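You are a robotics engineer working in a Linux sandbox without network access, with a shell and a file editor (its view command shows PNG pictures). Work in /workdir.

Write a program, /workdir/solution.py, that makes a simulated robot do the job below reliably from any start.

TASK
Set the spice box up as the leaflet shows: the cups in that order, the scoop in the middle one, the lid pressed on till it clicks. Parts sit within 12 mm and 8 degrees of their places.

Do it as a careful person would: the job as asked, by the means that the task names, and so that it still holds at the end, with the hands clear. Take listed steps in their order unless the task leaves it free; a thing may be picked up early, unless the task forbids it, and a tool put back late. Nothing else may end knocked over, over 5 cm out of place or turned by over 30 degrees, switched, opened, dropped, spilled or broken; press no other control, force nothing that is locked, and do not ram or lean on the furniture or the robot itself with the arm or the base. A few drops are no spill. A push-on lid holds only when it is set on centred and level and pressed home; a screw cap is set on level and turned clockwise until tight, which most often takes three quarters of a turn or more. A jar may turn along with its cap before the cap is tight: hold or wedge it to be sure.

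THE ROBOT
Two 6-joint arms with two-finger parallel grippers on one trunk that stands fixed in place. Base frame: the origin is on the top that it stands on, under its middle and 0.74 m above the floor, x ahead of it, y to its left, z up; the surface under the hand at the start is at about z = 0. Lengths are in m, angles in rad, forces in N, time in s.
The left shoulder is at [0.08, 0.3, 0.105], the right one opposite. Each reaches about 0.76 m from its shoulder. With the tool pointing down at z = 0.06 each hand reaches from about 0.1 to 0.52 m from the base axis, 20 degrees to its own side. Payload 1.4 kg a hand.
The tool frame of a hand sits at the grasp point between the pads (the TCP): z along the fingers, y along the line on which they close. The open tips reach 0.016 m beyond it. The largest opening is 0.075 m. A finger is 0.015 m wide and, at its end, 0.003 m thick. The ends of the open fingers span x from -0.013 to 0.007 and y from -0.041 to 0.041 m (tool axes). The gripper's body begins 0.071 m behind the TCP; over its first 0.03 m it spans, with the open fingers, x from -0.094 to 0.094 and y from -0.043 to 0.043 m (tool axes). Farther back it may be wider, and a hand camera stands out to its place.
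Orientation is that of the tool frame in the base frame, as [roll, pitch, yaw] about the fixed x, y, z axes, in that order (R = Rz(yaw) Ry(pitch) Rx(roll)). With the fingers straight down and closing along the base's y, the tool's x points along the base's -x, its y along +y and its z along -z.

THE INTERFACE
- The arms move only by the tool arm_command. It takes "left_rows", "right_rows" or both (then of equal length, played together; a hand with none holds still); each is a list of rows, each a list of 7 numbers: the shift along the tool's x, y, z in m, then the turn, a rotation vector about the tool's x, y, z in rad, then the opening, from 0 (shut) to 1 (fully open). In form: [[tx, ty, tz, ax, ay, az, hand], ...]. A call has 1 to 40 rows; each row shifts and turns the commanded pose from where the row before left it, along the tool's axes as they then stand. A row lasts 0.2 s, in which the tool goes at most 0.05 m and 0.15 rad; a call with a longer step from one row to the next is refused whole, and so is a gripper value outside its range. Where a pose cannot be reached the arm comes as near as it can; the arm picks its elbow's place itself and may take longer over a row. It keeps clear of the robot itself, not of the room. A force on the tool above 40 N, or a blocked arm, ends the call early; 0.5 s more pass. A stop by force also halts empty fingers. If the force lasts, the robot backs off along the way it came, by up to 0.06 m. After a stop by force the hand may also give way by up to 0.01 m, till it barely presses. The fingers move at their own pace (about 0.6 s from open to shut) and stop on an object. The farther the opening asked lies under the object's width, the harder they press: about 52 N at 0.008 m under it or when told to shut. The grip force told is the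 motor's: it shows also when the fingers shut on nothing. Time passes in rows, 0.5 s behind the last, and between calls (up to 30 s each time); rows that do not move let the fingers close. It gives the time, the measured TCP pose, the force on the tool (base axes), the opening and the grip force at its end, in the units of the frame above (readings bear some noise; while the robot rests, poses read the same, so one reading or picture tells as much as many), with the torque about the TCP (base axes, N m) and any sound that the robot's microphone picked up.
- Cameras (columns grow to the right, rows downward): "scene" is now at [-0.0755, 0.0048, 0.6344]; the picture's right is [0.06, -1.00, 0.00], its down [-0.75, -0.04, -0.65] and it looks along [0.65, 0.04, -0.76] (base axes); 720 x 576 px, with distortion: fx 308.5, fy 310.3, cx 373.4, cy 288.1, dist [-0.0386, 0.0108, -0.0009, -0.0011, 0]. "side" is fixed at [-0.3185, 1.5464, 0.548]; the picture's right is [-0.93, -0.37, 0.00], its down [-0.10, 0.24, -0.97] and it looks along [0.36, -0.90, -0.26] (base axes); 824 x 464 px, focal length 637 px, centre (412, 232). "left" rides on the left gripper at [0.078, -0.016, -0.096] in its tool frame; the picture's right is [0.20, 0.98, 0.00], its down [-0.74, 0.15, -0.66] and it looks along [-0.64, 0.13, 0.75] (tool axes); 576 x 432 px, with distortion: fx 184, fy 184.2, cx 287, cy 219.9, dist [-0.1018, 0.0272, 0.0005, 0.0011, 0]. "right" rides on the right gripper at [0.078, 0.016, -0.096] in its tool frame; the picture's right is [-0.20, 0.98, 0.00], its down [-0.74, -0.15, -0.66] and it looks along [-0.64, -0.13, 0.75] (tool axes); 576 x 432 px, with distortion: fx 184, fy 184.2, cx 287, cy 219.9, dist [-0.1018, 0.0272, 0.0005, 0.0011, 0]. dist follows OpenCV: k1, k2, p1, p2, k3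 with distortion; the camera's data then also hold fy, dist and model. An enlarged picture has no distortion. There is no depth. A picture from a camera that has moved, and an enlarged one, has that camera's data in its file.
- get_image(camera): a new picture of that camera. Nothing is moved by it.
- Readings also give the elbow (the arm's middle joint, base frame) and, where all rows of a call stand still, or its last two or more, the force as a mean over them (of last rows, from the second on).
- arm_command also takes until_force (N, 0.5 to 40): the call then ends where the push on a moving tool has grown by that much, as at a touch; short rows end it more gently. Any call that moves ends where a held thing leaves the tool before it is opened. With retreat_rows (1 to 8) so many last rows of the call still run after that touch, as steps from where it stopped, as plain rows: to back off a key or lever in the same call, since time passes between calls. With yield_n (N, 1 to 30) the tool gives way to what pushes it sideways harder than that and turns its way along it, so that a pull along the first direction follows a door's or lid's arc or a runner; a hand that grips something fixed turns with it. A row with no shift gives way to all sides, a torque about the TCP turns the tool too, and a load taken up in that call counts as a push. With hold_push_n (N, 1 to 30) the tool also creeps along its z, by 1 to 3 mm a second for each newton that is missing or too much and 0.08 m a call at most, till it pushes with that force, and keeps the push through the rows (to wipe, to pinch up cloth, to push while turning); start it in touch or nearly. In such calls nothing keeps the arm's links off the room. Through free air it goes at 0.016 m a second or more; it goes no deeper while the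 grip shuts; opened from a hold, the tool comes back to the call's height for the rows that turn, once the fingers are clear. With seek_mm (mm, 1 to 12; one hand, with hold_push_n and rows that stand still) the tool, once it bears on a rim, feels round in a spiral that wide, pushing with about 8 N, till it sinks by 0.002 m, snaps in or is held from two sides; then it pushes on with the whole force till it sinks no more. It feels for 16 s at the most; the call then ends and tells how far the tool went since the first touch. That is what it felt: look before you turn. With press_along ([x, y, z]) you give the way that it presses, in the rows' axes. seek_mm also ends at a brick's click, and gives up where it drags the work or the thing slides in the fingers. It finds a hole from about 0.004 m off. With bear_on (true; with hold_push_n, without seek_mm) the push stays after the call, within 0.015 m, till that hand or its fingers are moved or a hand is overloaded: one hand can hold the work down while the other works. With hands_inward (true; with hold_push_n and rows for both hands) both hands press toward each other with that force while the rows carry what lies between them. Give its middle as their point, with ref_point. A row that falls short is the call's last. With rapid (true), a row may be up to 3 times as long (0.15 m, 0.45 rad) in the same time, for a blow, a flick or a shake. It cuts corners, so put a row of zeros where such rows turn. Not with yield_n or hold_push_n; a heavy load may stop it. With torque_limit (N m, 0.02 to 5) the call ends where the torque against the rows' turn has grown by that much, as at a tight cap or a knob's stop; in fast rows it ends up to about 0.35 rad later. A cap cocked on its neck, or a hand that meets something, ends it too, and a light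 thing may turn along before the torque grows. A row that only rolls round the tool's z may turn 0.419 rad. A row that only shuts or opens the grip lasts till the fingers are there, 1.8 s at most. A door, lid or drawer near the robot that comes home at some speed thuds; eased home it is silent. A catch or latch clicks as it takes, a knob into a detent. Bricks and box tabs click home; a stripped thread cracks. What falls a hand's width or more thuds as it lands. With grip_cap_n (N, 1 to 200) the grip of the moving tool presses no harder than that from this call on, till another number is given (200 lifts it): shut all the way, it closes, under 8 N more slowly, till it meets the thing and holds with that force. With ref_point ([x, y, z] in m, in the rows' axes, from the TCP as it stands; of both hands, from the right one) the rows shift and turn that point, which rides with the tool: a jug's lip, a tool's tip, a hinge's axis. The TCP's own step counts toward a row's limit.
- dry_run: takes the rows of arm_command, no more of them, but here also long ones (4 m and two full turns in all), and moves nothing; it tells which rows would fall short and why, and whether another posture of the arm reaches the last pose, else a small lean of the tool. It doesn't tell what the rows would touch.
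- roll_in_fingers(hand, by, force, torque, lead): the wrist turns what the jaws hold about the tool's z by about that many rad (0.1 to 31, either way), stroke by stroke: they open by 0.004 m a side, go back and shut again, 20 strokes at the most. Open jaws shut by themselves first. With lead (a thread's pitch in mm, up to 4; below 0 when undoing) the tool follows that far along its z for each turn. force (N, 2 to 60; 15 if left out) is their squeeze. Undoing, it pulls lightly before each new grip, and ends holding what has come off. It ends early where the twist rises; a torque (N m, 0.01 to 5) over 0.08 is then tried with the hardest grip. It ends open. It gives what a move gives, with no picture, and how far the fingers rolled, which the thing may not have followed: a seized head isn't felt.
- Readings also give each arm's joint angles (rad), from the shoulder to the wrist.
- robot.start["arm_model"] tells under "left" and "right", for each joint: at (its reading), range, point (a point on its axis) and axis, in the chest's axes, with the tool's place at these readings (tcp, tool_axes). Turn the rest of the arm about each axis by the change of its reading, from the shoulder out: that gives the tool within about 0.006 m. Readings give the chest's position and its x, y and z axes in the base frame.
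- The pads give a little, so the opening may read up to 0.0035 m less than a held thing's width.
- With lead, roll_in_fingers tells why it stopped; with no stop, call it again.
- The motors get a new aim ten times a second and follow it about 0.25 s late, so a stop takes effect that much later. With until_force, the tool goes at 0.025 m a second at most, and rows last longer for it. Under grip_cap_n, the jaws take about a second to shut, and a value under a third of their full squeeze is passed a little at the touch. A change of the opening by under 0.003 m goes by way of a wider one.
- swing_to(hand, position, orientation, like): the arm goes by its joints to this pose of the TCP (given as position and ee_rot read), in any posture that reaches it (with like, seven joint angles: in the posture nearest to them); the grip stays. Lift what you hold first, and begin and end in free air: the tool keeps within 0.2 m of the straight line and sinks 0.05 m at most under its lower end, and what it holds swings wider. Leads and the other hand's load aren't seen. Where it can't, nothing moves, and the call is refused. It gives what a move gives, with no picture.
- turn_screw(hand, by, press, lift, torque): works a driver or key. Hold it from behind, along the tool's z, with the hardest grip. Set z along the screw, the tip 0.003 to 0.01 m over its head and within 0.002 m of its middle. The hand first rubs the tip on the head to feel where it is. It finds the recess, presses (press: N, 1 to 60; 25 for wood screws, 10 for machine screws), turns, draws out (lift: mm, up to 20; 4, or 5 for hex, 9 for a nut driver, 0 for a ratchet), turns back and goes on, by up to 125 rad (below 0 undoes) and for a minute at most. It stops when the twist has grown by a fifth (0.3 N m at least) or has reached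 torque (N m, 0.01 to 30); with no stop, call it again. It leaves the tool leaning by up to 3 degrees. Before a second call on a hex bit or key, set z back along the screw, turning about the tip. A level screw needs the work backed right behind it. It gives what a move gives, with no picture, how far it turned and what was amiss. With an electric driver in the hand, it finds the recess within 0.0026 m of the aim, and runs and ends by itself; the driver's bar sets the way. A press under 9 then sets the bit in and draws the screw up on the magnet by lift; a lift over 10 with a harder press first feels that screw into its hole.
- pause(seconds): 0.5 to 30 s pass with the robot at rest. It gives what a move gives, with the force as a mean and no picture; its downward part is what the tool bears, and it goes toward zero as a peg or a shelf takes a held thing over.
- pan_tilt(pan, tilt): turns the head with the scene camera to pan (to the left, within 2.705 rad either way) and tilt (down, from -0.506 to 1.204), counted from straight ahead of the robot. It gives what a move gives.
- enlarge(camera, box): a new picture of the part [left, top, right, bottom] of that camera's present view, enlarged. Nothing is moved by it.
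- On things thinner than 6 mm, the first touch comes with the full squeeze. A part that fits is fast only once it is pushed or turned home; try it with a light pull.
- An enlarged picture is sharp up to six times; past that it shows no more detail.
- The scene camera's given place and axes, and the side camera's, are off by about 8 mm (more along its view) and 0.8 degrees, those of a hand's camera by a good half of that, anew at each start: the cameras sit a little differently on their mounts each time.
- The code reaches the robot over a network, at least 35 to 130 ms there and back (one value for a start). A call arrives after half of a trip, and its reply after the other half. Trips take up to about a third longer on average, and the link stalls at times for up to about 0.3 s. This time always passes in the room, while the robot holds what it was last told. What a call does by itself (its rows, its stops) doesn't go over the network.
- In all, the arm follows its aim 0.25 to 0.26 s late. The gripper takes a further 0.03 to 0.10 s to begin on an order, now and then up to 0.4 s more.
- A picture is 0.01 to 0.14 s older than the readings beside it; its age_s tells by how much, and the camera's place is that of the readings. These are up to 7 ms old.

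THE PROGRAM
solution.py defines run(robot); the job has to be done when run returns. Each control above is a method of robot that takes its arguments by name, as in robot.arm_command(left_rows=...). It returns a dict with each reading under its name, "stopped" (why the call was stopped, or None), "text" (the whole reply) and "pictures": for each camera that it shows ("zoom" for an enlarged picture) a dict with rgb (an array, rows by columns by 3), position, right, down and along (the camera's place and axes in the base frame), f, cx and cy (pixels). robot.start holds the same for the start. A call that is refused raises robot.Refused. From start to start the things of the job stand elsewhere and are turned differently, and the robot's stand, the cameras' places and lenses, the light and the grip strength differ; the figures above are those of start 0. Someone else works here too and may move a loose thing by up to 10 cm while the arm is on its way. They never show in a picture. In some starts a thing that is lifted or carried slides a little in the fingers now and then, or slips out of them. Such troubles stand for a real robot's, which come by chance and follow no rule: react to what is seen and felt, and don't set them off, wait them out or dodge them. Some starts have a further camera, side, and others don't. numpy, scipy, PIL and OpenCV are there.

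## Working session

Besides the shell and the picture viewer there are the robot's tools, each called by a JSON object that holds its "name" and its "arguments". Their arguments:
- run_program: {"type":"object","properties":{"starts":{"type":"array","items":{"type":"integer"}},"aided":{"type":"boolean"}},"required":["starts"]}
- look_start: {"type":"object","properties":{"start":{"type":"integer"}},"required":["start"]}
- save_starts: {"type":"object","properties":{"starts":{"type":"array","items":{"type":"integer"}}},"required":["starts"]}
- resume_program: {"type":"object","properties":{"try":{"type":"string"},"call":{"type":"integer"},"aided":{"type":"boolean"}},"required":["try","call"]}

Start 0 reads:
t: 0.0
left_position: [0.399, 0.2971, 0.1214]
left_ee_rot: [-3.138, 0.005, -3.136]
left_ft_force: [-0.6, 0.6, 0.2]
left_torque: [0.0, -0.01, -0.01]
left_grip_width: 0.075
left_gripper_force: 0.0
left_joint angles: [0.005, 0.431, 0.0, 1.312, 1.393, 1.567, 0.009]
left_elbow: [0.1883, 0.2996, 0.3467]
right_position: [0.397, -0.2973, 0.1312]
right_ee_rot: [3.138, -0.003, 3.136]
right_ft_force: [-0.8, 0.6, 0.0]
right_torque: [-0.01, 0.0, 0.02]
right_grip_width: 0.0749
right_gripper_force: 0.0
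right_joint angles: [0.005, 0.433, 0.0, 1.271, 1.442, 1.567, 0.009]
right_elbow: [0.1901, -0.2953, 0.3464]
chest position: [-0.0001, -0.0001, 0.105]
chest axes: [[1.0, 0.0, 0.0], [0.0, 1.0, 0.0], [0.0, 0.0, 1.0]]
head pan, tilt: [0.056, 0.857]
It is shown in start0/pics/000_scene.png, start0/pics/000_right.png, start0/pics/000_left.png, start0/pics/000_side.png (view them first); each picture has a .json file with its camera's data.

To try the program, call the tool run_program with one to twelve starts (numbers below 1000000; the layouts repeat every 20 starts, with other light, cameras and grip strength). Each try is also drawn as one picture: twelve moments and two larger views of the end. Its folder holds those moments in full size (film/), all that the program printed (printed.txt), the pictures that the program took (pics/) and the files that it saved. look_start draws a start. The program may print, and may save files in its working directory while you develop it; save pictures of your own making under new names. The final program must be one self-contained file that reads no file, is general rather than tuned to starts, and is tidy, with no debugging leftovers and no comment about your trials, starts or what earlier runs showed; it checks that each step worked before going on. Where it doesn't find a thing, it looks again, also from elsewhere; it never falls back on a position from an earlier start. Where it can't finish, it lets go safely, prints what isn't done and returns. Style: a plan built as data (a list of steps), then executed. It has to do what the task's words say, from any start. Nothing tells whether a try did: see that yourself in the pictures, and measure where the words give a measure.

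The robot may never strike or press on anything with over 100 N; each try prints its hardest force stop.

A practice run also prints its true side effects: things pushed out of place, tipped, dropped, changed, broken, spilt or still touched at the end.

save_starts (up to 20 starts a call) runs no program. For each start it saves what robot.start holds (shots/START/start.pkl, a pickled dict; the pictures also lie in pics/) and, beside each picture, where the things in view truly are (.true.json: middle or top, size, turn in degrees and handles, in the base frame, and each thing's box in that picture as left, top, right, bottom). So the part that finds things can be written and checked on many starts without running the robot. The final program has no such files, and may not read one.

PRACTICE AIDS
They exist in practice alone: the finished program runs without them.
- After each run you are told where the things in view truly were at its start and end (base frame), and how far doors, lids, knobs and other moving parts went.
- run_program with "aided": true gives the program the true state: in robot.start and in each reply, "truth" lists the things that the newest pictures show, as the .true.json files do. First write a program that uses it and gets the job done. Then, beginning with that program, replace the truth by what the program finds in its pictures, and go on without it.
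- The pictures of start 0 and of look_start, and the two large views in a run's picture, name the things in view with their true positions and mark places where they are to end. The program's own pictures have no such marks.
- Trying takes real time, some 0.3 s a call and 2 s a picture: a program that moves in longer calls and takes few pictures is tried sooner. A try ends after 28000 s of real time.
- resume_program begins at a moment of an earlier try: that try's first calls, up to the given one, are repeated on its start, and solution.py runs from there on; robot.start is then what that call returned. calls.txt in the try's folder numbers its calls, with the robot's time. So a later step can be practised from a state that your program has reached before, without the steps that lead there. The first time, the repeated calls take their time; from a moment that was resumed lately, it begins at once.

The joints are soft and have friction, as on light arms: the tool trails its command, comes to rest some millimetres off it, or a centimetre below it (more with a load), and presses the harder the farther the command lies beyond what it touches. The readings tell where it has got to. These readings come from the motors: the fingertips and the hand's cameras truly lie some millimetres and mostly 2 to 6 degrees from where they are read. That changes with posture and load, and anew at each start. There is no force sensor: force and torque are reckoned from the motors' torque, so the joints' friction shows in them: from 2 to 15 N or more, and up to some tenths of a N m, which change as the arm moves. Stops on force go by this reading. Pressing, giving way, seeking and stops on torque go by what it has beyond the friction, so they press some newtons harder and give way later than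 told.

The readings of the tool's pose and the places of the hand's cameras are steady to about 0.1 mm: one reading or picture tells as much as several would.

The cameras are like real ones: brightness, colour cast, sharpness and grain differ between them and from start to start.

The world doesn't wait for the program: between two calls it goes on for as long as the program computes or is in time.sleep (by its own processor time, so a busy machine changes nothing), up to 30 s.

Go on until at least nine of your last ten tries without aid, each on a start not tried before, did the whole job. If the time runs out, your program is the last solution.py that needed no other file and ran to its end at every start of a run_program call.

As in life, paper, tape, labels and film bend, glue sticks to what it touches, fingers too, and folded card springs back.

```bash
cd /workdir; ls -laR . | head -60; cat start0/pics/*.json; nproc; free -g; python3 -c "import cv2, scipy, numpy; print(cv2.__version__, scipy.__version__, numpy.__version__)"; pip list 2>/dev/null
```

```text
.:
total 16
drwxr-xr-x  4 agent agent 4096 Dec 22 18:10 .
drwxr-xr-x 22 root  root  4096 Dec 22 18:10 ..
drwxr-xr-x  2 agent agent 4096 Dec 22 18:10 pics
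drwxr-xr-x  3 agent agent 4096 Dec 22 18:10 start0

./pics:
total 8
drwxr-xr-x 2 agent agent 4096 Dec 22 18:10 .
drwxr-xr-x 4 agent agent 4096 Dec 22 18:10 ..

./start0:
total 12
drwxr-xr-x 3 agent agent 4096 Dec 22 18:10 .
drwxr-xr-x 4 agent agent 4096 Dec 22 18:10 ..
drwxr-xr-x 2 agent agent 4096 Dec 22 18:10 pics

./start0/pics:
total 1636
drwxr-xr-x 2 agent agent   4096 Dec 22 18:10 .
drwxr-xr-x 3 agent agent   4096 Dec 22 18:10 ..
-rw-r--r-- 1 agent agent    276 Jan  1  1970 000_left.json
-rw-r--r-- 1 agent agent 308879 Jan  1  1970 000_left.png
-rw-r--r-- 1 agent agent    276 Jan  1  1970 000_right.json
-rw-r--r-- 1 agent agent 313709 Jan  1  1970 000_right.png
-rw-r--r-- 1 agent agent    277 Jan  1  1970 000_scene.json
-rw-r--r-- 1 agent agent 513312 Jan  1  1970 000_scene.png
-rw-r--r-- 1 agent agent    199 Jan  1  1970 000_side.json
-rw-r--r-- 1 agent agent 506305 Jan  1  1970 000_side.png
{"position": [0.3212, 0.2806, 0.2171], "right": [-0.2079, 0.9782, -0.0046], "down": [0.7336, 0.1591, 0.6607], "along": [0.647, 0.1339, -0.7506], "f": 184.0, "cx": 287.0, "cy": 219.9, "fy": 184.2, "dist": [-0.1018, 0.0272, 0.0005, 0.0011, 0], "model": "radial", "age_s": 0.031}{"position": [0.319, -0.2816, 0.2284], "right": [0.2068, 0.9784, 0.0041], "down": [0.7392, -0.1591, 0.6545], "along": [0.641, -0.1323, -0.7561], "f": 184.0, "cx": 287.0, "cy": 219.9, "fy": 184.2, "dist": [-0.1018, 0.0272, 0.0005, 0.0011, 0], "model": "radial", "age_s": 0.056}{"position": [-0.0755, 0.0048, 0.6344], "right": [0.0566, -0.9984, 0.0], "down": [-0.7547, -0.0428, -0.6547], "along": [0.6536, 0.037, -0.7559], "f": 308.5, "cx": 373.4, "cy": 288.1, "fy": 310.3, "dist": [-0.0386, 0.0108, -0.0009, -0.0011, 0], "model": "radial", "age_s": 0.05}{"position": [-0.3185, 1.5464, 0.548], "right": [-0.9273, -0.3743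, 0.0], "down": [-0.0966, 0.2394, -0.9661], "along": [0.3616, -0.8959, -0.2582], "f": 637.4, "cx": 412.0, "cy": 232.0, "age_s": 0.097}2
               total        used        free      shared  buff/cache   available
Mem:               3           0           3           0           0           3
Swap:              0           0           0
4.12.0 1.16.1 2.3.5
```

View /workdir/start0/pics/000_scene.png

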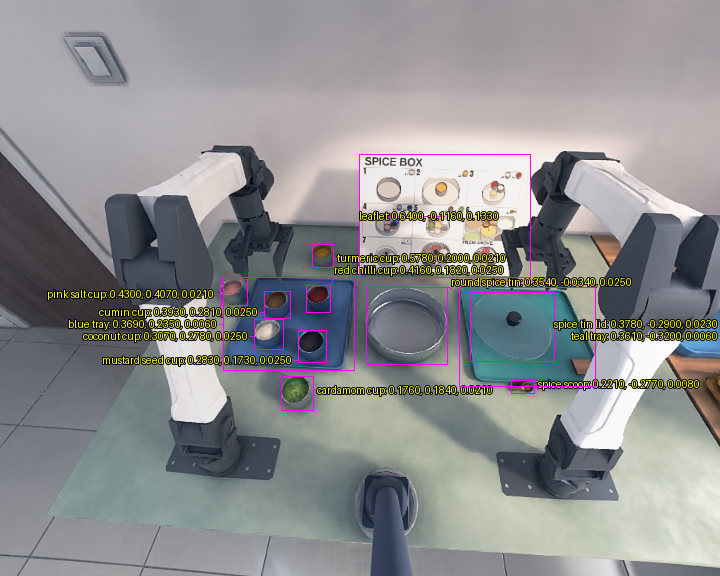

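View /workdir/start0/pics/000_right.png

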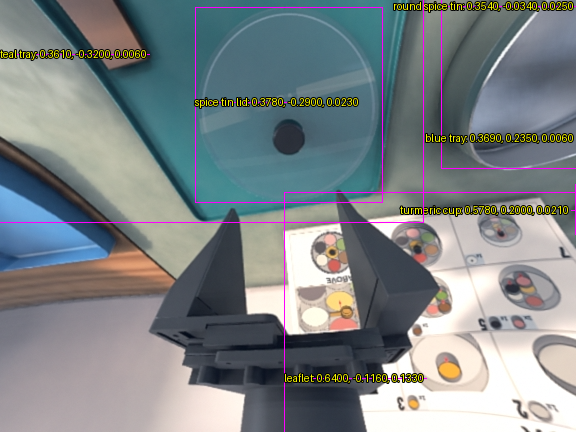

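View /workdir/start0/pics/000_left.png

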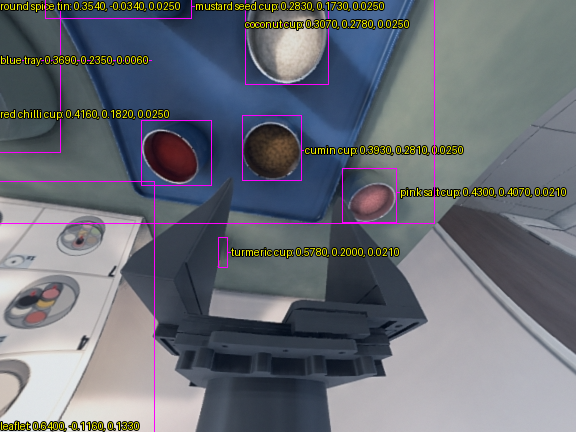

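View /workdir/start0/pics/000_side.png

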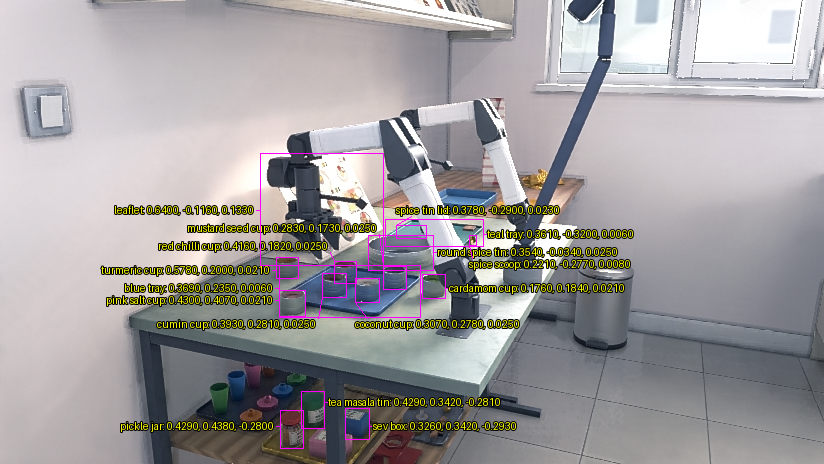

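{"name": "save_starts", "arguments": {"starts": [0,1,2,3,4,5,6,7,8,9,10,11,12,13,14,15,16,17,18,19]}}

```text
shots/0: start.pkl, pics/000_scene.true.json, pics/000_right.true.json, pics/000_left.true.json, pics/000_side.true.json
shots/1: start.pkl, pics/000_scene.true.json, pics/000_right.true.json, pics/000_left.true.json, pics/000_side.true.json
shots/2: start.pkl, pics/000_scene.true.json, pics/000_right.true.json, pics/000_left.true.json, pics/000_side.true.json
shots/3: start.pkl, pics/000_scene.true.json, pics/000_right.true.json, pics/000_left.true.json, pics/000_side.true.json
shots/4: start.pkl, pics/000_scene.true.json, pics/000_right.true.json, pics/000_left.true.json, pics/000_side.true.json
shots/5: start.pkl, pics/000_scene.true.json, pics/000_right.true.json, pics/000_left.true.json, pics/000_side.true.json
shots/6: start.pkl, pics/000_scene.true.json, pics/000_right.true.json, pics/000_left.true.json, pics/000_side.true.json
shots/7: start.pkl, pics/000_scene.true.json, pics/000_right.true.json, pics/000_left.true.json, pics/000_side.true.json
shots/8: start.pkl, pics/000_scene.true.json, pics/000_right.true.json, pics/000_left.true.json, pics/000_side.true.json
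shots/9: start.pkl, pics/000_scene.true.json, pics/000_right.true.json, pics/000_left.true.json, pics/000_side.true.json
shots/10: start.pkl, pics/000_scene.true.json, pics/000_right.true.json, pics/000_left.true.json, pics/000_side.true.json
shots/11: start.pkl, pics/000_scene.true.json, pics/000_right.true.json, pics/000_left.true.json, pics/000_side.true.json
shots/12: start.pkl, pics/000_scene.true.json, pics/000_right.true.json, pics/000_left.true.json, pics/000_side.true.json
shots/13: start.pkl, pics/000_scene.true.json, pics/000_right.true.json, pics/000_left.true.json, pics/000_side.true.json
shots/14: start.pkl, pics/000_scene.true.json, pics/000_right.true.json, pics/000_left.true.json, pics/000_side.true.json
shots/15: start.pkl, pics/000_scene.true.json, pics/000_right.true.json, pics/000_left.true.json, pics/000_side.true.json
shots/16: start.pkl, pics/000_scene.true.json, pics/000_right.true.json, pics/000_left.true.json, pics/000_side.true.json
shots/17: start.pkl, pics/000_scene.true.json, pics/000_right.true.json, pics/000_left.true.json, pics/000_side.true.json
shots/18: start.pkl, pics/000_scene.true.json, pics/000_right.true.json, pics/000_left.true.json, pics/000_side.true.json
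shots/19: start.pkl, pics/000_scene.true.json, pics/000_right.true.json, pics/000_left.true.json, pics/000_side.true.json
```

```bash
cd /workdir; ls shots/0 shots/0/pics; cat shots/0/pics/000_scene.true.json; echo; python3 -c "
import pickle
s=pickle.load(open('shots/0/start.pkl','rb'))
for k,v in s.items():
    if k=='pictures':
        for c,p in v.items(): print(c,{a:(b if a!='rgb' else b.shape) for a,b in p.items()})
    else: print(k,v)
"
```

```text
shots/0:
pics
start.pkl

shots/0/pics:
000_left.json
000_left.png
000_left.true.json
000_right.json
000_right.png
000_right.true.json
000_scene.json
000_scene.png
000_scene.true.json
000_side.json
000_side.png
000_side.true.json
{"time_s": 0.0, "things": [{"name": "round spice tin", "centre": [0.354, -0.034, 0.025], "size": [0.184, 0.184, 0.05], "yaw": -4.0, "tilt": 0, "foot_top_z": [0.0, 0.05], "box": [366, 287, 447, 364]}, {"name": "turmeric cup", "centre": [0.578, 0.2, 0.021], "size": [0.057, 0.055, 0.042], "yaw": -34.0, "tilt": 0, "foot_top_z": [0.0, 0.042], "box": [312, 244, 333, 267]}, {"name": "red chilli cup", "centre": [0.416, 0.182, 0.025], "size": [0.057, 0.055, 0.042], "yaw": 29.0, "tilt": 0, "foot_top_z": [0.004, 0.046], "box": [306, 285, 330, 312]}, {"name": "coconut cup", "centre": [0.307, 0.278, 0.025], "size": [0.057, 0.055, 0.042], "yaw": -102.0, "tilt": 0, "foot_top_z": [0.004, 0.046], "box": [254, 319, 283, 349]}, {"name": "mustard seed cup", "centre": [0.283, 0.173, 0.025], "size": [0.057, 0.055, 0.042], "yaw": 108.0, "tilt": 0, "foot_top_z": [0.004, 0.046], "box": [298, 330, 326, 362]}, {"name": "pink salt cup", "centre": [0.43, 0.407, 0.021], "size": [0.057, 0.055, 0.042], "yaw": -5.0, "tilt": 0, "foot_top_z": [0.0, 0.042], "box": [220, 279, 247, 305]}, {"name": "cardamom cup", "centre": [0.176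, 0.184, 0.021], "size": [0.057, 0.055, 0.042], "yaw": 138.0, "tilt": 0, "foot_top_z": [0.0, 0.042], "box": [281, 376, 313, 410]}, {"name": "cumin cup", "centre": [0.393, 0.281, 0.025], "size": [0.057, 0.055, 0.042], "yaw": 33.0, "tilt": 0, "foot_top_z": [0.004, 0.046], "box": [264, 291, 290, 318]}, {"name": "spice scoop", "centre": [0.221, -0.277, 0.008], "size": [0.044, 0.023, 0.012], "yaw": 94.0, "tilt": 57, "foot_top_z": [-0.011, 0.026], "box": [511, 380, 534, 393]}, {"name": "spice tin lid", "centre": [0.378, -0.29, 0.023], "size": [0.193, 0.193, 0.037], "yaw": -89.0, "tilt": 0, "foot_top_z": [0.004, 0.041], "box": [470, 292, 554, 361]}, {"name": "teal tray", "centre": [0.361, -0.32, 0.006], "size": [0.28, 0.26, 0.012], "yaw": -89.0, "tilt": 0, "foot_top_z": [0.0, 0.012], "box": [459, 287, 595, 386]}, {"name": "blue tray", "centre": [0.369, 0.235, 0.006], "size": [0.27, 0.26, 0.012], "yaw": -90.0, "tilt": 0, "foot_top_z": [0.0, 0.012], "box": [223, 277, 354, 370]}, {"name": "leaflet", "centre": [0.64, -0.116, 0.133], "size": [0.42, 0.193, 0.265], "yaw": -90.0, "tilt": 0, "foot_top_z": [0.0, 0.265], "box": [359, 154, 530, 277]}, {"name": "tea masala tin", "centre": [0.429, 0.342, -0.281], "size": [0.056, 0.056, 0.07], "yaw": -96.0, "tilt": 0, "foot_top_z": [-0.316, -0.246]}, {"name": "sev box", "centre": [0.326, 0.342, -0.293], "size": [0.045, 0.08, 0.045], "yaw": -87.0, "tilt": 0, "foot_top_z": [-0.316, -0.271]}, {"name": "pickle jar", "centre": [0.429, 0.438, -0.28], "size": [0.052, 0.052, 0.072], "yaw": -82.0, "tilt": 0, "foot_top_z": [-0.316, -0.244]}]}
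stopped None
text t: 0.0
left_position: [0.399, 0.2971, 0.1214]
left_ee_rot: [-3.138, 0.005, -3.136]
left_ft_force: [-0.6, 0.6, 0.2]
left_torque: [0.0, -0.01, -0.01]
left_grip_width: 0.075
left_gripper_force: 0.0
left_joint angles: [0.005, 0.431, 0.0, 1.312, 1.393, 1.567, 0.009]
left_elbow: [0.1883, 0.2996, 0.3467]
right_position: [0.397, -0.2973, 0.1312]
right_ee_rot: [3.138, -0.003, 3.136]
right_ft_force: [-0.8, 0.6, 0.0]
right_torque: [-0.01, 0.0, 0.02]
right_grip_width: 0.0749
right_gripper_force: 0.0
right_joint angles: [0.005, 0.433, 0.0, 1.271, 1.442, 1.567, 0.009]
right_elbow: [0.1901, -0.2953, 0.3464]
chest position: [-0.0001, -0.0001, 0.105]
chest axes: [[1.0, 0.0, 0.0], [0.0, 1.0, 0.0], [0.0, 0.0, 1.0]]
head pan, tilt: [0.056, 0.857]
t 0.0
left_position [0.399, 0.2971, 0.1214]
left_ee_rot [-3.138, 0.005, -3.136]
left_ft_force [-0.6, 0.6, 0.2]
left_torque [0.0, -0.01, -0.01]
left_grip_width 0.075
left_gripper_force 0.0
left_joint angles [0.005, 0.431, 0.0, 1.312, 1.393, 1.567, 0.009]
left_elbow [0.1883, 0.2996, 0.3467]
right_position [0.397, -0.2973, 0.1312]
right_ee_rot [3.138, -0.003, 3.136]
right_ft_force [-0.8, 0.6, 0.0]
right_torque [-0.01, 0.0, 0.02]
right_grip_width 0.0749
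right_gripper_force 0.0
right_joint angles [0.005, 0.433, 0.0, 1.271, 1.442, 1.567, 0.009]
right_elbow [0.1901, -0.2953, 0.3464]
chest position [-0.0001, -0.0001, 0.105]
chest axes [[1.0, 0.0, 0.0], [0.0, 1.0, 0.0], [0.0, 0.0, 1.0]]
head pan, tilt [0.056, 0.857]
scene {'position': array([-0.0755,  0.0048,  0.6344]), 'right': array([ 0.0566, -0.9984,  0.    ]), 'down': array([-0.7547, -0.0428, -0.6547]), 'along': array([ 0.6536,  0.037 , -0.7559]), 'f': 308.5, 'cx': 373.4, 'cy': 288.1, 'fy': 310.3, 'dist': array([-0.0386,  0.0108, -0.0009, -0.0011,  0.    ]), 'model': 'radial', 'age_s': 0.05, 'rgb': (576, 720, 3)}
right {'position': array([ 0.319 , -0.2816,  0.2284]), 'right': array([0.2068, 0.9784, 0.0041]), 'down': array([ 0.7392, -0.1591,  0.6545]), 'along': array([ 0.641 , -0.1323, -0.7561]), 'f': 184.0, 'cx': 287.0, 'cy': 219.9, 'fy': 184.2, 'dist': array([-0.1018,  0.0272,  0.0005,  0.0011,  0.    ]), 'model': 'radial', 'age_s': 0.056, 'rgb': (432, 576, 3)}
left {'position': array([0.3212, 0.2806, 0.2171]), 'right': array([-0.2079,  0.9782, -0.0046]), 'down': array([0.7336, 0.1591, 0.6607]), 'along': array([ 0.647 ,  0.1339, -0.7506]), 'f': 184.0, 'cx': 287.0, 'cy': 219.9, 'fy': 184.2, 'dist': array([-0.1018,  0.0272,  0.0005,  0.0011,  0.    ]), 'model': 'radial', 'age_s': 0.031, 'rgb': (432, 576, 3)}
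side {'position': array([-0.3185,  1.5464,  0.548 ]), 'right': array([-0.9273, -0.3743,  0.    ]), 'down': array([-0.0966,  0.2394, -0.9661]), 'along': array([ 0.3616, -0.8959, -0.2582]), 'f': 637.4, 'cx': 412.0, 'cy': 232.0, 'age_s': 0.097, 'rgb': (464, 824, 3)}
arm_model {'left': {'at': [0.00489, 0.43057, 0.0, 1.31319, 1.3926, 1.56661, 0.00925], 'range': [[-2.58309, 3.01942], [-1.53589, 2.05949], [0.0, 0.0], [0.03491, 3.05433], [-1.53589, 1.53589], [0.03491, 3.10669], [-2.05949, 2.05949]], 'point': [[0.06, 0.3, -0.0409], [0.08, 0.2999, 0.0], [0.08, 0.2999, 0.0], [0.1902, 0.2993, 0.2399], [0.4418, 0.2981, 0.2569], [0.4817, 0.2979, 0.1831], [0.4424, 0.298, 0.1476]], 'axis': [[0.0, 0.0, -1.0], [0.0049, 1.0, 0.0], [0.0, 0.0, 0.0], [0.0049, 1.0, 0.0], [0.0049, 1.0, 0.0], [1.0, -0.0049, 0.0052], [-0.0052, 0.0043, 1.0]], 'slides': [False, False, False, False, False, False, False], 'tcp': [0.3991, 0.2972, 0.0164], 'tool_axes': [[-1.0, -0.0044, -0.0052], [-0.0044, 1.0, -0.0043], [0.0052, -0.0043, -1.0]]}, 'right': {'at': [0.00454, 0.43354, 0.0, 1.2699, 1.44094, 1.56678, 0.0089], 'range': [[-2.58309, 3.01942], [-1.53589, 2.05949], [0.0, 0.0], [0.03491, 3.05433], [-1.53589, 1.53589], [0.03491, 3.10669], [-2.05949, 2.05949]], 'point': [[0.06, -0.3, -0.0409], [0.08, -0.2999, 0.0], [0.08, -0.2999, 0.0], [0.1909, -0.2994, 0.2396], [0.4417, -0.2983, 0.2666], [0.481, -0.2981, 0.1925], [0.4414, -0.2982, 0.1573]], 'axis': [[0.0, 0.0, 1.0], [-0.0045, 1.0, 0.0], [0.0, 0.0, 0.0], [-0.0045, 1.0, 0.0], [-0.0045, 1.0, 0.0], [-1.0, -0.0045, 0.003], [-0.003, 0.004, -1.0]], 'slides': [False, False, False, False, False, False, False], 'tcp': [0.397, -0.2974, 0.0265], 'tool_axes': [[-1.0, 0.0045, 0.0031], [0.0045, 1.0, 0.004], [-0.003, 0.004, -1.0]]}}
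```

```bash
cd /workdir; python3 -c "
from PIL import Image
import glob
for g in range(5):
    M=Image.new('RGB',(1440,1152))
    for i in range(4):
        im=Image.open(f'shots/{g*4+i}/pics/000_scene.png'); print(im.size)
        M.paste(im,((i%2)*720,(i//2)*576))
    M.save(f'pics/m{g}.png')
"
```

```text
(720, 576)
(720, 576)
(720, 576)
(720, 576)
(720, 576)
(720, 576)
(720, 576)
(720, 576)
(720, 576)
(720, 576)
(720, 576)
(720, 576)
(720, 576)
(720, 576)
(720, 576)
(720, 576)
(720, 576)
(720, 576)
(720, 576)
(720, 576)
```

View /workdir/pics/m0.png

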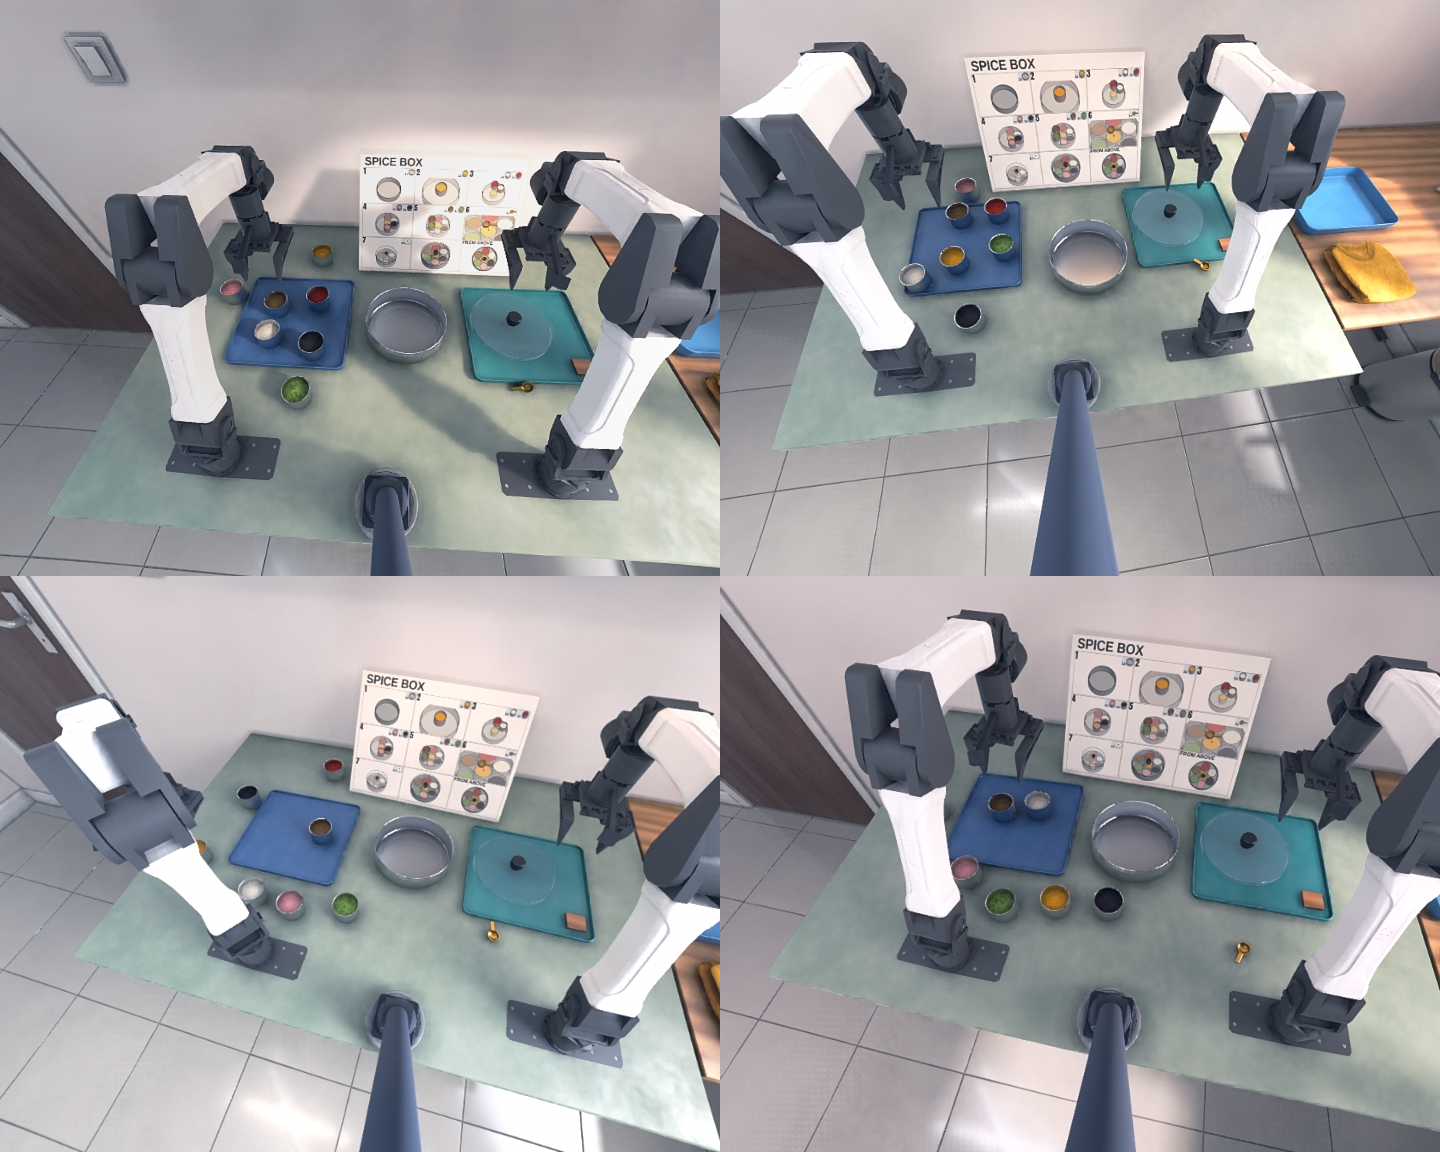

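View /workdir/pics/m1.png

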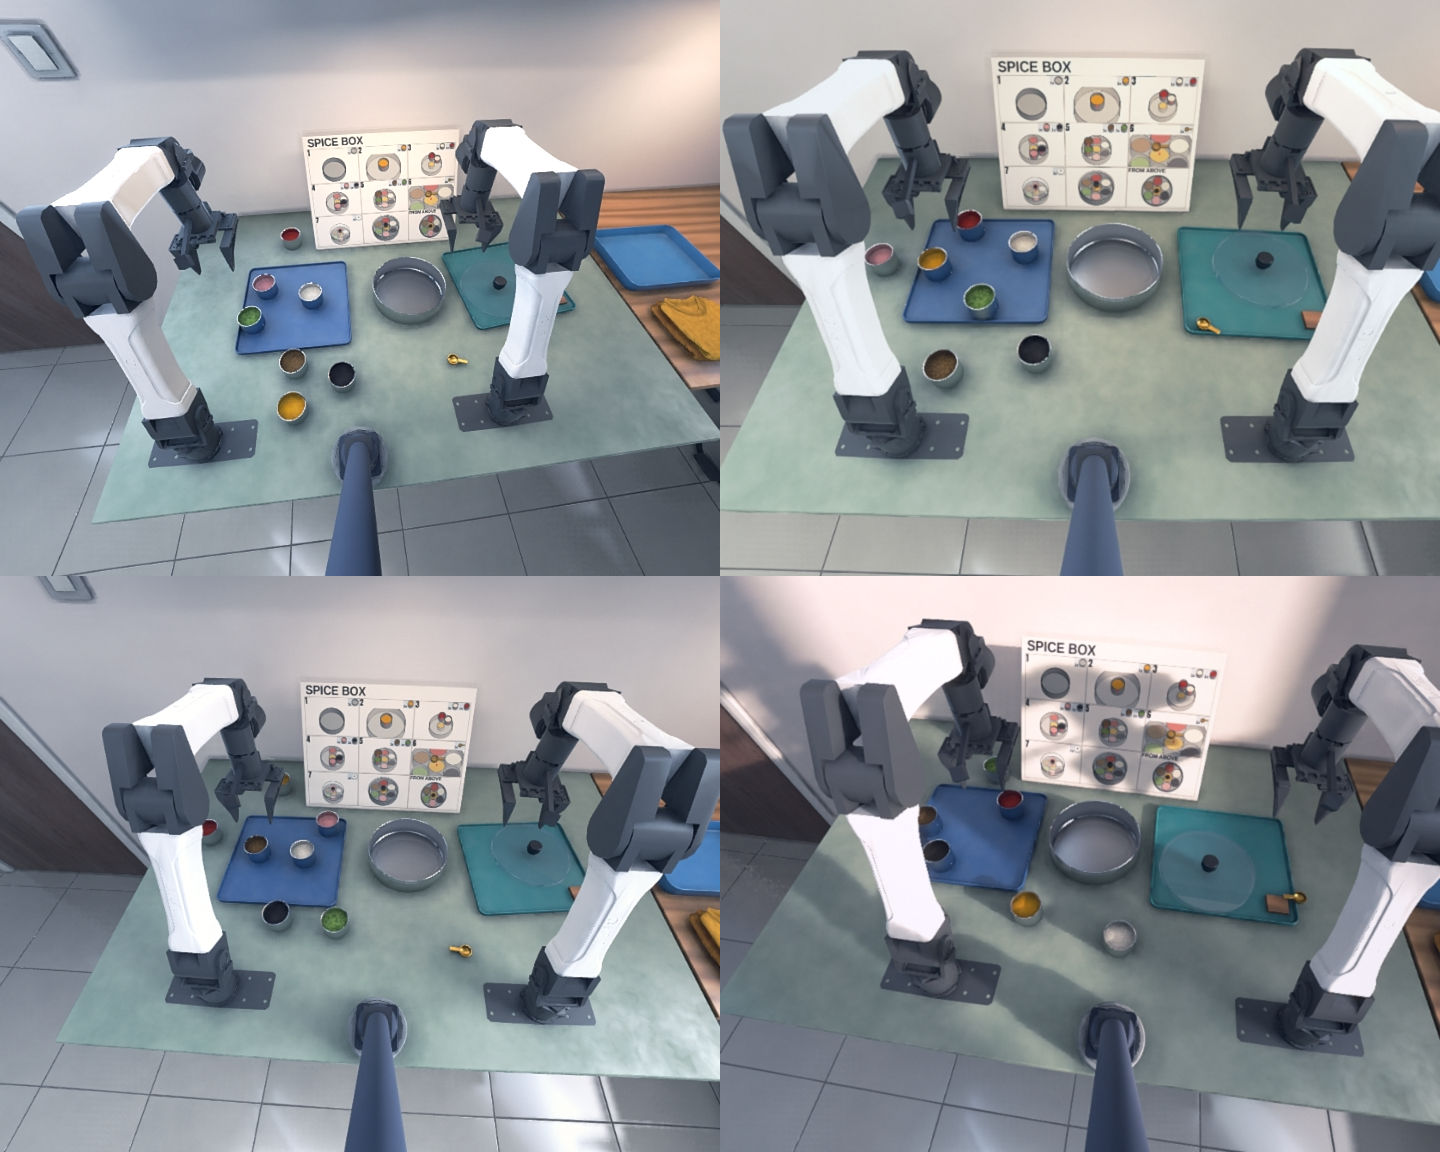

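```bash
cd /workdir; python3 -c "
import json,pickle
for s in range(20):
    T=json.load(open(f'shots/{s}/pics/000_scene.true.json'))['things']
    st=pickle.load(open(f'shots/{s}/start.pkl','rb'))
    print('==',s,st['pictures']['scene']['position'],st['head pan, tilt'])
    for t in T:
        if t['centre'][2]<-0.1: continue
        if 'cup' in t['name']:
            print('  ',t['name'][:-4],t['centre'][:2],t['size'] if 'turm' in t['name'] else '',t['foot_top_z'][0],end=';')
    print()
    for t in T:
        if t['centre'][2]<-0.1: continue
        if 'cup' not in t['name'] and 'tray' not in t['name']:
            print('  ',t['name'][-7:],t['centre'],t['size'],t['yaw'],t['tilt'],end=';')
    print()
"
```

```text
== 0 [-0.0755  0.0048  0.6344] [0.056, 0.857]
   turmeric [0.578, 0.2] [0.057, 0.055, 0.042] 0.0;   red chilli [0.416, 0.182]  0.004;   coconut [0.307, 0.278]  0.004;   mustard seed [0.283, 0.173]  0.004;   pink salt [0.43, 0.407]  0.0;   cardamom [0.176, 0.184]  0.0;   cumin [0.393, 0.281]  0.004;
   ice tin [0.354, -0.034, 0.025] [0.184, 0.184, 0.05] -4.0 0;   e scoop [0.221, -0.277, 0.008] [0.044, 0.023, 0.012] 94.0 57;   tin lid [0.378, -0.29, 0.023] [0.193, 0.193, 0.037] -89.0 0;   leaflet [0.64, -0.116, 0.133] [0.42, 0.193, 0.265] -90.0 0;
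== 1 [-0.094  -0.008   0.6146] [-0.12, 1.117]
   turmeric [0.312, 0.252] [0.057, 0.055, 0.042] 0.004;   red chilli [0.452, 0.157]  0.004;   coconut [0.273, 0.336]  0.004;   mustard seed [0.162, 0.208]  0.0;   pink salt [0.537, 0.24]  0.0;   cardamom [0.335, 0.141]  0.004;   cumin [0.446, 0.252]  0.004;
   ice tin [0.292, -0.061, 0.025] [0.184, 0.184, 0.05] -97.0 0;   e scoop [0.249, -0.338, 0.008] [0.044, 0.023, 0.012] 52.0 5;   tin lid [0.406, -0.292, 0.023] [0.193, 0.193, 0.037] -89.0 0;   leaflet [0.64, -0.031, 0.133] [0.42, 0.193, 0.265] -90.0 0;
== 2 [-0.0852  0.0194  0.625 ] [0.255, 0.972]
   turmeric [0.237, 0.537] [0.057, 0.055, 0.042] 0.0;   red chilli [0.606, 0.316]  0.0;   coconut [0.174, 0.357]  0.0;   mustard seed [0.442, 0.505]  0.0;   pink salt [0.165, 0.263]  0.0;   cardamom [0.189, 0.148]  0.0;   cumin [0.372, 0.269]  0.004;
   ice tin [0.373, 0.037, 0.025] [0.184, 0.184, 0.05] -88.0 0;   e scoop [0.221, -0.164, 0.006] [0.044, 0.023, 0.012] 8.0 0;   tin lid [0.396, -0.207, 0.023] [0.193, 0.193, 0.037] -91.0 0;    basket [0.414, -0.688, 0.018] [0.22, 0.28, 0.035] 0.0 0;   leaflet [0.641, 0.04, 0.133] [0.42, 0.193, 0.265] -92.0 0;   t-shirt [0.187, -0.655, 0.01] [0.163, 0.178, 0.02] -91.0 0;   t-shirt [0.183, -0.659, 0.03] [0.163, 0.178, 0.02] -89.0 0;
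== 3 [-0.0858  0.0153  0.6234] [0.202, 0.993]
   turmeric [0.189, 0.137] [0.057, 0.055, 0.042] 0.0;   red chilli [0.357, 0.47]  0.0;   coconut [0.414, 0.237]  0.004;   mustard seed [0.204, 0.038]  0.0;   pink salt [0.216, 0.33]  0.0;   cardamom [0.16, 0.235]  0.0;   cumin [0.391, 0.315]  0.004;
   ice tin [0.363, 0.008, 0.025] [0.184, 0.184, 0.05] 9.0 0;   e scoop [0.164, -0.219, 0.006] [0.044, 0.023, 0.012] 155.0 0;   tin lid [0.41, -0.232, 0.023] [0.193, 0.193, 0.037] -90.0 0;   leaflet [0.648, 0.007, 0.133] [0.42, 0.193, 0.265] -91.0 0;
== 4 [-0.0799 -0.0089  0.6291] [-0.11, 0.922]
   turmeric [0.102, 0.126] [0.057, 0.055, 0.042] 0.0;   red chilli [0.591, 0.155]  0.0;   coconut [0.372, 0.093]  0.004;   mustard seed [0.155, 0.025]  0.0;   pink salt [0.414, 0.211]  0.004;   cardamom [0.316, 0.234]  0.004;   cumin [0.196, 0.128]  0.0;
   ice tin [0.368, -0.155, 0.025] [0.184, 0.184, 0.05] -96.0 0;   e scoop [0.171, -0.233, 0.006] [0.044, 0.023, 0.012] -110.0 0;   tin lid [0.359, -0.395, 0.023] [0.193, 0.193, 0.037] -166.0 0;   leaflet [0.652, -0.125, 0.133] [0.42, 0.193, 0.265] -90.0 0;
== 5 [-8.27e-02  4.00e-04  6.25e-01] [0.005, 0.972]
   turmeric [0.377, 0.317] [0.057, 0.055, 0.042] 0.004;   red chilli [0.481, 0.267]  0.004;   coconut [0.422, 0.146]  0.004;   mustard seed [0.19, 0.101]  0.0;   pink salt [0.391, 0.429]  0.0;   cardamom [0.291, 0.209]  0.004;   cumin [0.161, 0.251]  0.0;
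   ice tin [0.378, -0.036, 0.025] [0.184, 0.184, 0.05] -87.0 0;   e scoop [0.251, -0.204, 0.01] [0.044, 0.023, 0.012] -126.0 0;   tin lid [0.391, -0.333, 0.023] [0.193, 0.193, 0.037] 82.0 0;   leaflet [0.649, 0.0, 0.133] [0.42, 0.193, 0.265] -90.0 0;
== 6 [-0.0812  0.0019  0.6268] [0.024, 0.949]
   turmeric [0.61, 0.298] [0.057, 0.055, 0.042] 0.0;   red chilli [0.422, 0.442]  0.0;   coconut [0.364, 0.19]  0.004;   mustard seed [0.203, 0.216]  0.0;   pink salt [0.462, 0.144]  0.004;   cardamom [0.194, 0.094]  0.0;   cumin [0.373, 0.302]  0.004;
   ice tin [0.379, -0.055, 0.025] [0.184, 0.184, 0.05] -176.0 0;   e scoop [0.154, -0.162, 0.006] [0.044, 0.023, 0.012] 82.0 0;   tin lid [0.411, -0.363, 0.023] [0.193, 0.193, 0.037] 165.0 0;   leaflet [0.639, 0.007, 0.133] [0.42, 0.193, 0.265] -91.0 0;
== 7 [-0.084   0.0103  0.6245] [0.134, 0.981]
   turmeric [0.197, 0.176] [0.057, 0.055, 0.042] 0.0;   red chilli [0.44, 0.27]  0.004;   coconut [0.162, 0.003]  0.0;   mustard seed [0.286, 0.379]  0.004;   pink salt [0.153, 0.344]  0.0;   cardamom [0.547, 0.335]  0.0;   cumin [0.37, 0.438]  0.004;
   ice tin [0.367, 0.073, 0.025] [0.184, 0.184, 0.05] -95.0 0;   e scoop [0.29, -0.321, 0.018] [0.044, 0.023, 0.012] 93.0 0;   tin lid [0.34, -0.159, 0.023] [0.193, 0.193, 0.037] -94.0 0;   leaflet [0.633, 0.064, 0.133] [0.42, 0.193, 0.265] -91.0 0;    basket [0.414, -0.688, 0.018] [0.22, 0.28, 0.035] 0.0 0;   t-shirt [0.187, -0.655, 0.01] [0.163, 0.178, 0.02] -91.0 0;   t-shirt [0.183, -0.659, 0.03] [0.163, 0.178, 0.02] -89.0 0;
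== 8 [-0.086  -0.0234  0.6255] [-0.305, 0.967]
   turmeric [0.402, 0.215] [0.057, 0.055, 0.042] 0.0;   red chilli [0.323, 0.105]  0.004;   coconut [0.176, -0.086]  0.0;   mustard seed [0.546, 0.073]  0.0;   pink salt [0.447, 0.021]  0.004;   cardamom [0.118, 0.025]  0.0;   cumin [0.459, -0.068]  0.004;
   ice tin [0.345, -0.274, 0.025] [0.184, 0.184, 0.05] -90.0 0;   e scoop [0.157, -0.503, 0.006] [0.044, 0.023, 0.012] -179.0 0;   tin lid [0.385, -0.536, 0.023] [0.193, 0.193, 0.037] 2.0 0;   leaflet [0.637, -0.296, 0.133] [0.42, 0.193, 0.265] -92.0 0;
== 9 [-0.0813  0.0049  0.627 ] [0.063, 0.948]
   turmeric [0.466, 0.3] [0.057, 0.055, 0.042] 0.004;   red chilli [0.468, 0.156]  0.004;   coconut [0.328, 0.145]  0.004;   mustard seed [0.294, 0.228]  0.004;   pink salt [0.362, 0.42]  0.0;   cardamom [0.173, 0.19]  0.0;   cumin [0.476, 0.025]  0.0;
   ice tin [0.323, -0.035, 0.025] [0.184, 0.184, 0.05] 178.0 0;   e scoop [0.197, -0.216, 0.006] [0.044, 0.023, 0.012] 105.0 0;   tin lid [0.382, -0.265, 0.023] [0.193, 0.193, 0.037] -89.0 0;   leaflet [0.634, 0.008, 0.133] [0.42, 0.193, 0.265] -90.0 0;
== 10 [-0.1019 -0.0317  0.6144] [-0.497, 1.121]
   turmeric [0.567, 0.0] [0.057, 0.055, 0.042] 0.0;   red chilli [0.179, -0.137]  0.0;   coconut [0.442, -0.054]  0.004;   mustard seed [0.286, -0.039]  0.004;   pink salt [0.466, 0.077]  0.004;   cardamom [0.139, 0.052]  0.0;   cumin [0.369, 0.035]  0.004;
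   ice tin [0.397, -0.224, 0.025] [0.184, 0.184, 0.05] -93.0 0;   e scoop [0.251, -0.606, 0.011] [0.044, 0.023, 0.012] 165.0 26;   tin lid [0.384, -0.464, 0.023] [0.193, 0.193, 0.037] -86.0 0;   leaflet [0.629, -0.269, 0.133] [0.42, 0.193, 0.265] -88.0 0;
== 11 [-0.0834 -0.0096  0.6214] [-0.126, 0.993]
   turmeric [0.27, 0.177] [0.057, 0.055, 0.042] 0.004;   red chilli [0.465, -0.021]  0.0;   coconut [0.615, 0.254]  0.0;   mustard seed [0.204, 0.089]  0.0;   pink salt [0.452, 0.229]  0.004;   cardamom [0.356, 0.369]  0.0;   cumin [0.368, 0.212]  0.004;
   ice tin [0.259, -0.077, 0.025] [0.184, 0.184, 0.05] -170.0 0;   e scoop [0.326, -0.565, 0.006] [0.044, 0.023, 0.012] -91.0 0;   tin lid [0.387, -0.32, 0.023] [0.193, 0.193, 0.037] -90.0 0;   leaflet [0.628, -0.082, 0.133] [0.42, 0.193, 0.265] -90.0 0;
== 12 [-0.0847 -0.0061  0.6232] [-0.08, 0.997]
   turmeric [0.201, 0.16] [0.057, 0.055, 0.042] 0.0;   red chilli [0.55, 0.222]  0.0;   coconut [0.166, -0.129]  0.0;   mustard seed [0.453, 0.111]  0.004;   pink salt [0.431, 0.268]  0.004;   cardamom [0.191, 0.068]  0.0;   cumin [0.27, 0.275]  0.004;
   ice tin [0.365, -0.076, 0.025] [0.184, 0.184, 0.05] -92.0 0;   e scoop [0.447, -0.531, 0.006] [0.044, 0.023, 0.012] -29.0 0;   tin lid [0.363, -0.309, 0.023] [0.193, 0.193, 0.037] -95.0 0;   leaflet [0.65, -0.163, 0.133] [0.42, 0.193, 0.265] -91.0 0;
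== 13 [-0.0946 -0.0174  0.6157] [-0.262, 1.101]
   turmeric [0.304, 0.26] [0.057, 0.055, 0.042] 0.0;   red chilli [0.402, 0.041]  0.004;   coconut [0.141, 0.07]  0.0;   mustard seed [0.236, 0.129]  0.004;   pink salt [0.034, 0.133]  0.0;   cardamom [0.159, -0.018]  0.0;   cumin [0.52, 0.092]  0.0;
   ice tin [0.317, -0.184, 0.025] [0.184, 0.184, 0.05] -90.0 0;   e scoop [0.265, -0.566, 0.01] [0.044, 0.023, 0.012] 47.0 0;   tin lid [0.302, -0.419, 0.023] [0.193, 0.193, 0.037] -81.0 0;   leaflet [0.578, -0.227, 0.133] [0.42, 0.193, 0.265] -92.0 0;
== 14 [-8.350e-02  3.000e-04  6.242e-01] [0.003, 0.983]
   turmeric [0.369, 0.323] [0.057, 0.055, 0.042] 0.004;   red chilli [0.594, 0.25]  0.0;   coconut [0.283, 0.149]  0.004;   mustard seed [0.22, -0.011]  0.0;   pink salt [0.426, 0.191]  0.004;   cardamom [0.178, 0.205]  0.0;   cumin [0.413, 0.423]  0.0;
   ice tin [0.421, -0.048, 0.025] [0.184, 0.184, 0.05] 176.0 0;   e scoop [0.17, -0.196, 0.006] [0.044, 0.023, 0.012] -63.0 0;   tin lid [0.374, -0.296, 0.023] [0.193, 0.193, 0.037] -92.0 0;   leaflet [0.641, -0.033, 0.133] [0.42, 0.193, 0.265] -91.0 0;
== 15 [-0.0903 -0.0117  0.6183] [-0.168, 1.063]
   turmeric [0.191, -0.005] [0.057, 0.055, 0.042] 0.0;   red chilli [0.383, 0.077]  0.004;   coconut [0.324, 0.343]  0.0;   mustard seed [0.29, 0.118]  0.004;   pink salt [0.43, 0.328]  0.0;   cardamom [0.166, 0.088]  0.0;   cumin [0.605, 0.124]  0.0;
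   ice tin [0.363, -0.127, 0.025] [0.184, 0.184, 0.05] 8.0 0;   e scoop [0.264, -0.602, 0.006] [0.044, 0.023, 0.012] -65.0 0;   tin lid [0.364, -0.371, 0.023] [0.193, 0.193, 0.037] -91.0 0;   leaflet [0.63, -0.17, 0.133] [0.42, 0.193, 0.265] -93.0 0;
== 16 [-0.077  -0.0104  0.633 ] [-0.124, 0.874]
   turmeric [0.168, 0.326] [0.057, 0.055, 0.042] 0.0;   red chilli [0.196, 0.167]  0.0;   coconut [0.183, 0.073]  0.0;   mustard seed [0.382, 0.278]  0.004;   pink salt [0.486, 0.267]  0.004;   cardamom [0.179, -0.106]  0.0;   cumin [0.384, 0.358]  0.004;
   ice tin [0.393, -0.047, 0.025] [0.184, 0.184, 0.05] -102.0 0;   e scoop [0.202, -0.393, 0.006] [0.044, 0.023, 0.012] 37.0 0;   tin lid [0.399, -0.298, 0.023] [0.193, 0.193, 0.037] -86.0 0;   leaflet [0.647, -0.003, 0.133] [0.42, 0.193, 0.265] -90.0 0;
== 17 [-0.0757 -0.0014  0.6338] [-0.017, 0.864]
   turmeric [0.27, 0.327] [0.057, 0.055, 0.042] 0.004;   red chilli [0.566, 0.268]  0.0;   coconut [0.27, 0.205]  0.004;   mustard seed [0.228, 0.007]  0.0;   pink salt [0.439, 0.319]  0.004;   cardamom [0.354, 0.317]  0.004;   cumin [0.403, 0.131]  0.004;
   ice tin [0.415, -0.033, 0.025] [0.184, 0.184, 0.05] -99.0 0;   e scoop [0.242, -0.374, 0.01] [0.044, 0.023, 0.012] -178.0 0;   tin lid [0.393, -0.294, 0.023] [0.193, 0.193, 0.037] -99.0 0;   leaflet [0.645, -0.011, 0.133] [0.42, 0.193, 0.265] -90.0 0;
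== 18 [-0.0909 -0.0128  0.618 ] [-0.183, 1.068]
   turmeric [0.513, 0.242] [0.057, 0.055, 0.042] 0.0;   red chilli [0.402, 0.141]  0.004;   coconut [0.319, 0.097]  0.004;   mustard seed [0.084, 0.15]  0.0;   pink salt [0.398, 0.257]  0.004;   cardamom [0.223, 0.129]  0.004;   cumin [0.319, 0.185]  0.004;
   ice tin [0.274, -0.068, 0.025] [0.184, 0.184, 0.05] -173.0 0;   e scoop [0.192, -0.401, 0.007] [0.044, 0.023, 0.012] 83.0 41;   tin lid [0.346, -0.311, 0.023] [0.193, 0.193, 0.037] -88.0 0;   leaflet [0.597, -0.062, 0.133] [0.42, 0.193, 0.265] -92.0 0;
== 19 [-0.0934 -0.0098  0.6155] [-0.147, 1.107]
   turmeric [0.407, 0.138] [0.057, 0.055, 0.042] 0.004;   red chilli [0.455, 0.034]  0.004;   coconut [0.275, 0.056]  0.004;   mustard seed [0.105, 0.136]  0.0;   pink salt [0.154, 0.024]  0.0;   cardamom [0.279, 0.165]  0.004;   cumin [0.402, 0.328]  0.0;
   ice tin [0.396, -0.145, 0.025] [0.184, 0.184, 0.05] 171.0 0;   e scoop [0.226, -0.384, 0.01] [0.044, 0.023, 0.012] -118.0 0;   tin lid [0.36, -0.4, 0.023] [0.193, 0.193, 0.037] -92.0 0;   leaflet [0.652, -0.155, 0.133] [0.42, 0.193, 0.265] -90.0 0;
```

```bash
cd /workdir; cat > solution.py <<'EOF'
import numpy as np, pickle
from PIL import Image
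def run(robot):
    s=robot.start
    print(s.keys())
    T=s['truth']
    print(type(T)); print(T)
    L=T if isinstance(T,list) else T
    def find(n):
        for t in (T if isinstance(T,list) else T['scene']):
            if t['name']==n: return t
    p=s['pictures']['scene']
    def proj(X):
        d=np.array(X)-p['position']; z=d@p['along']
        return p['cx']+p['f']*(d@p['right'])/z, p['cy']+p['f']*(d@p['down'])/z
    c=find('leaflet')['centre']
    u,v=proj(c)
    r=robot.enlarge(camera='scene',box=[int(u-115),int(v-90),int(u+115),int(v+90)])
    print(r['text']); print({k:(v_ if k!='rgb' else v_.shape) for k,v_ in r['pictures']['zoom'].items()})
    r=robot.enlarge(camera='scene',box=[int(u-20),int(v-10),int(u+100),int(v+86)])
    r=robot.enlarge(camera='scene',box=[int(u-100),int(v-10),int(u+20),int(v+86)])
    r=robot.enlarge(camera='scene',box=[int(u-20),int(v-80),int(u+100),int(v+16)])
    c=find('round spice tin')['centre']
    u,v=proj(c)
    r=robot.enlarge(camera='scene',box=[int(u-60),int(v-48),int(u+60),int(v+48)])
    c=find('spice tin lid')['centre']
    u,v=proj(c)
    r=robot.enlarge(camera='scene',box=[int(u-60),int(v-48),int(u+60),int(v+48)])
    c=find('spice scoop')['centre']
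    u,v=proj(c)
    r=robot.enlarge(camera='scene',box=[int(u-30),int(v-24),int(u+30),int(v+24)])
EOF
```

```text
(no output)
```

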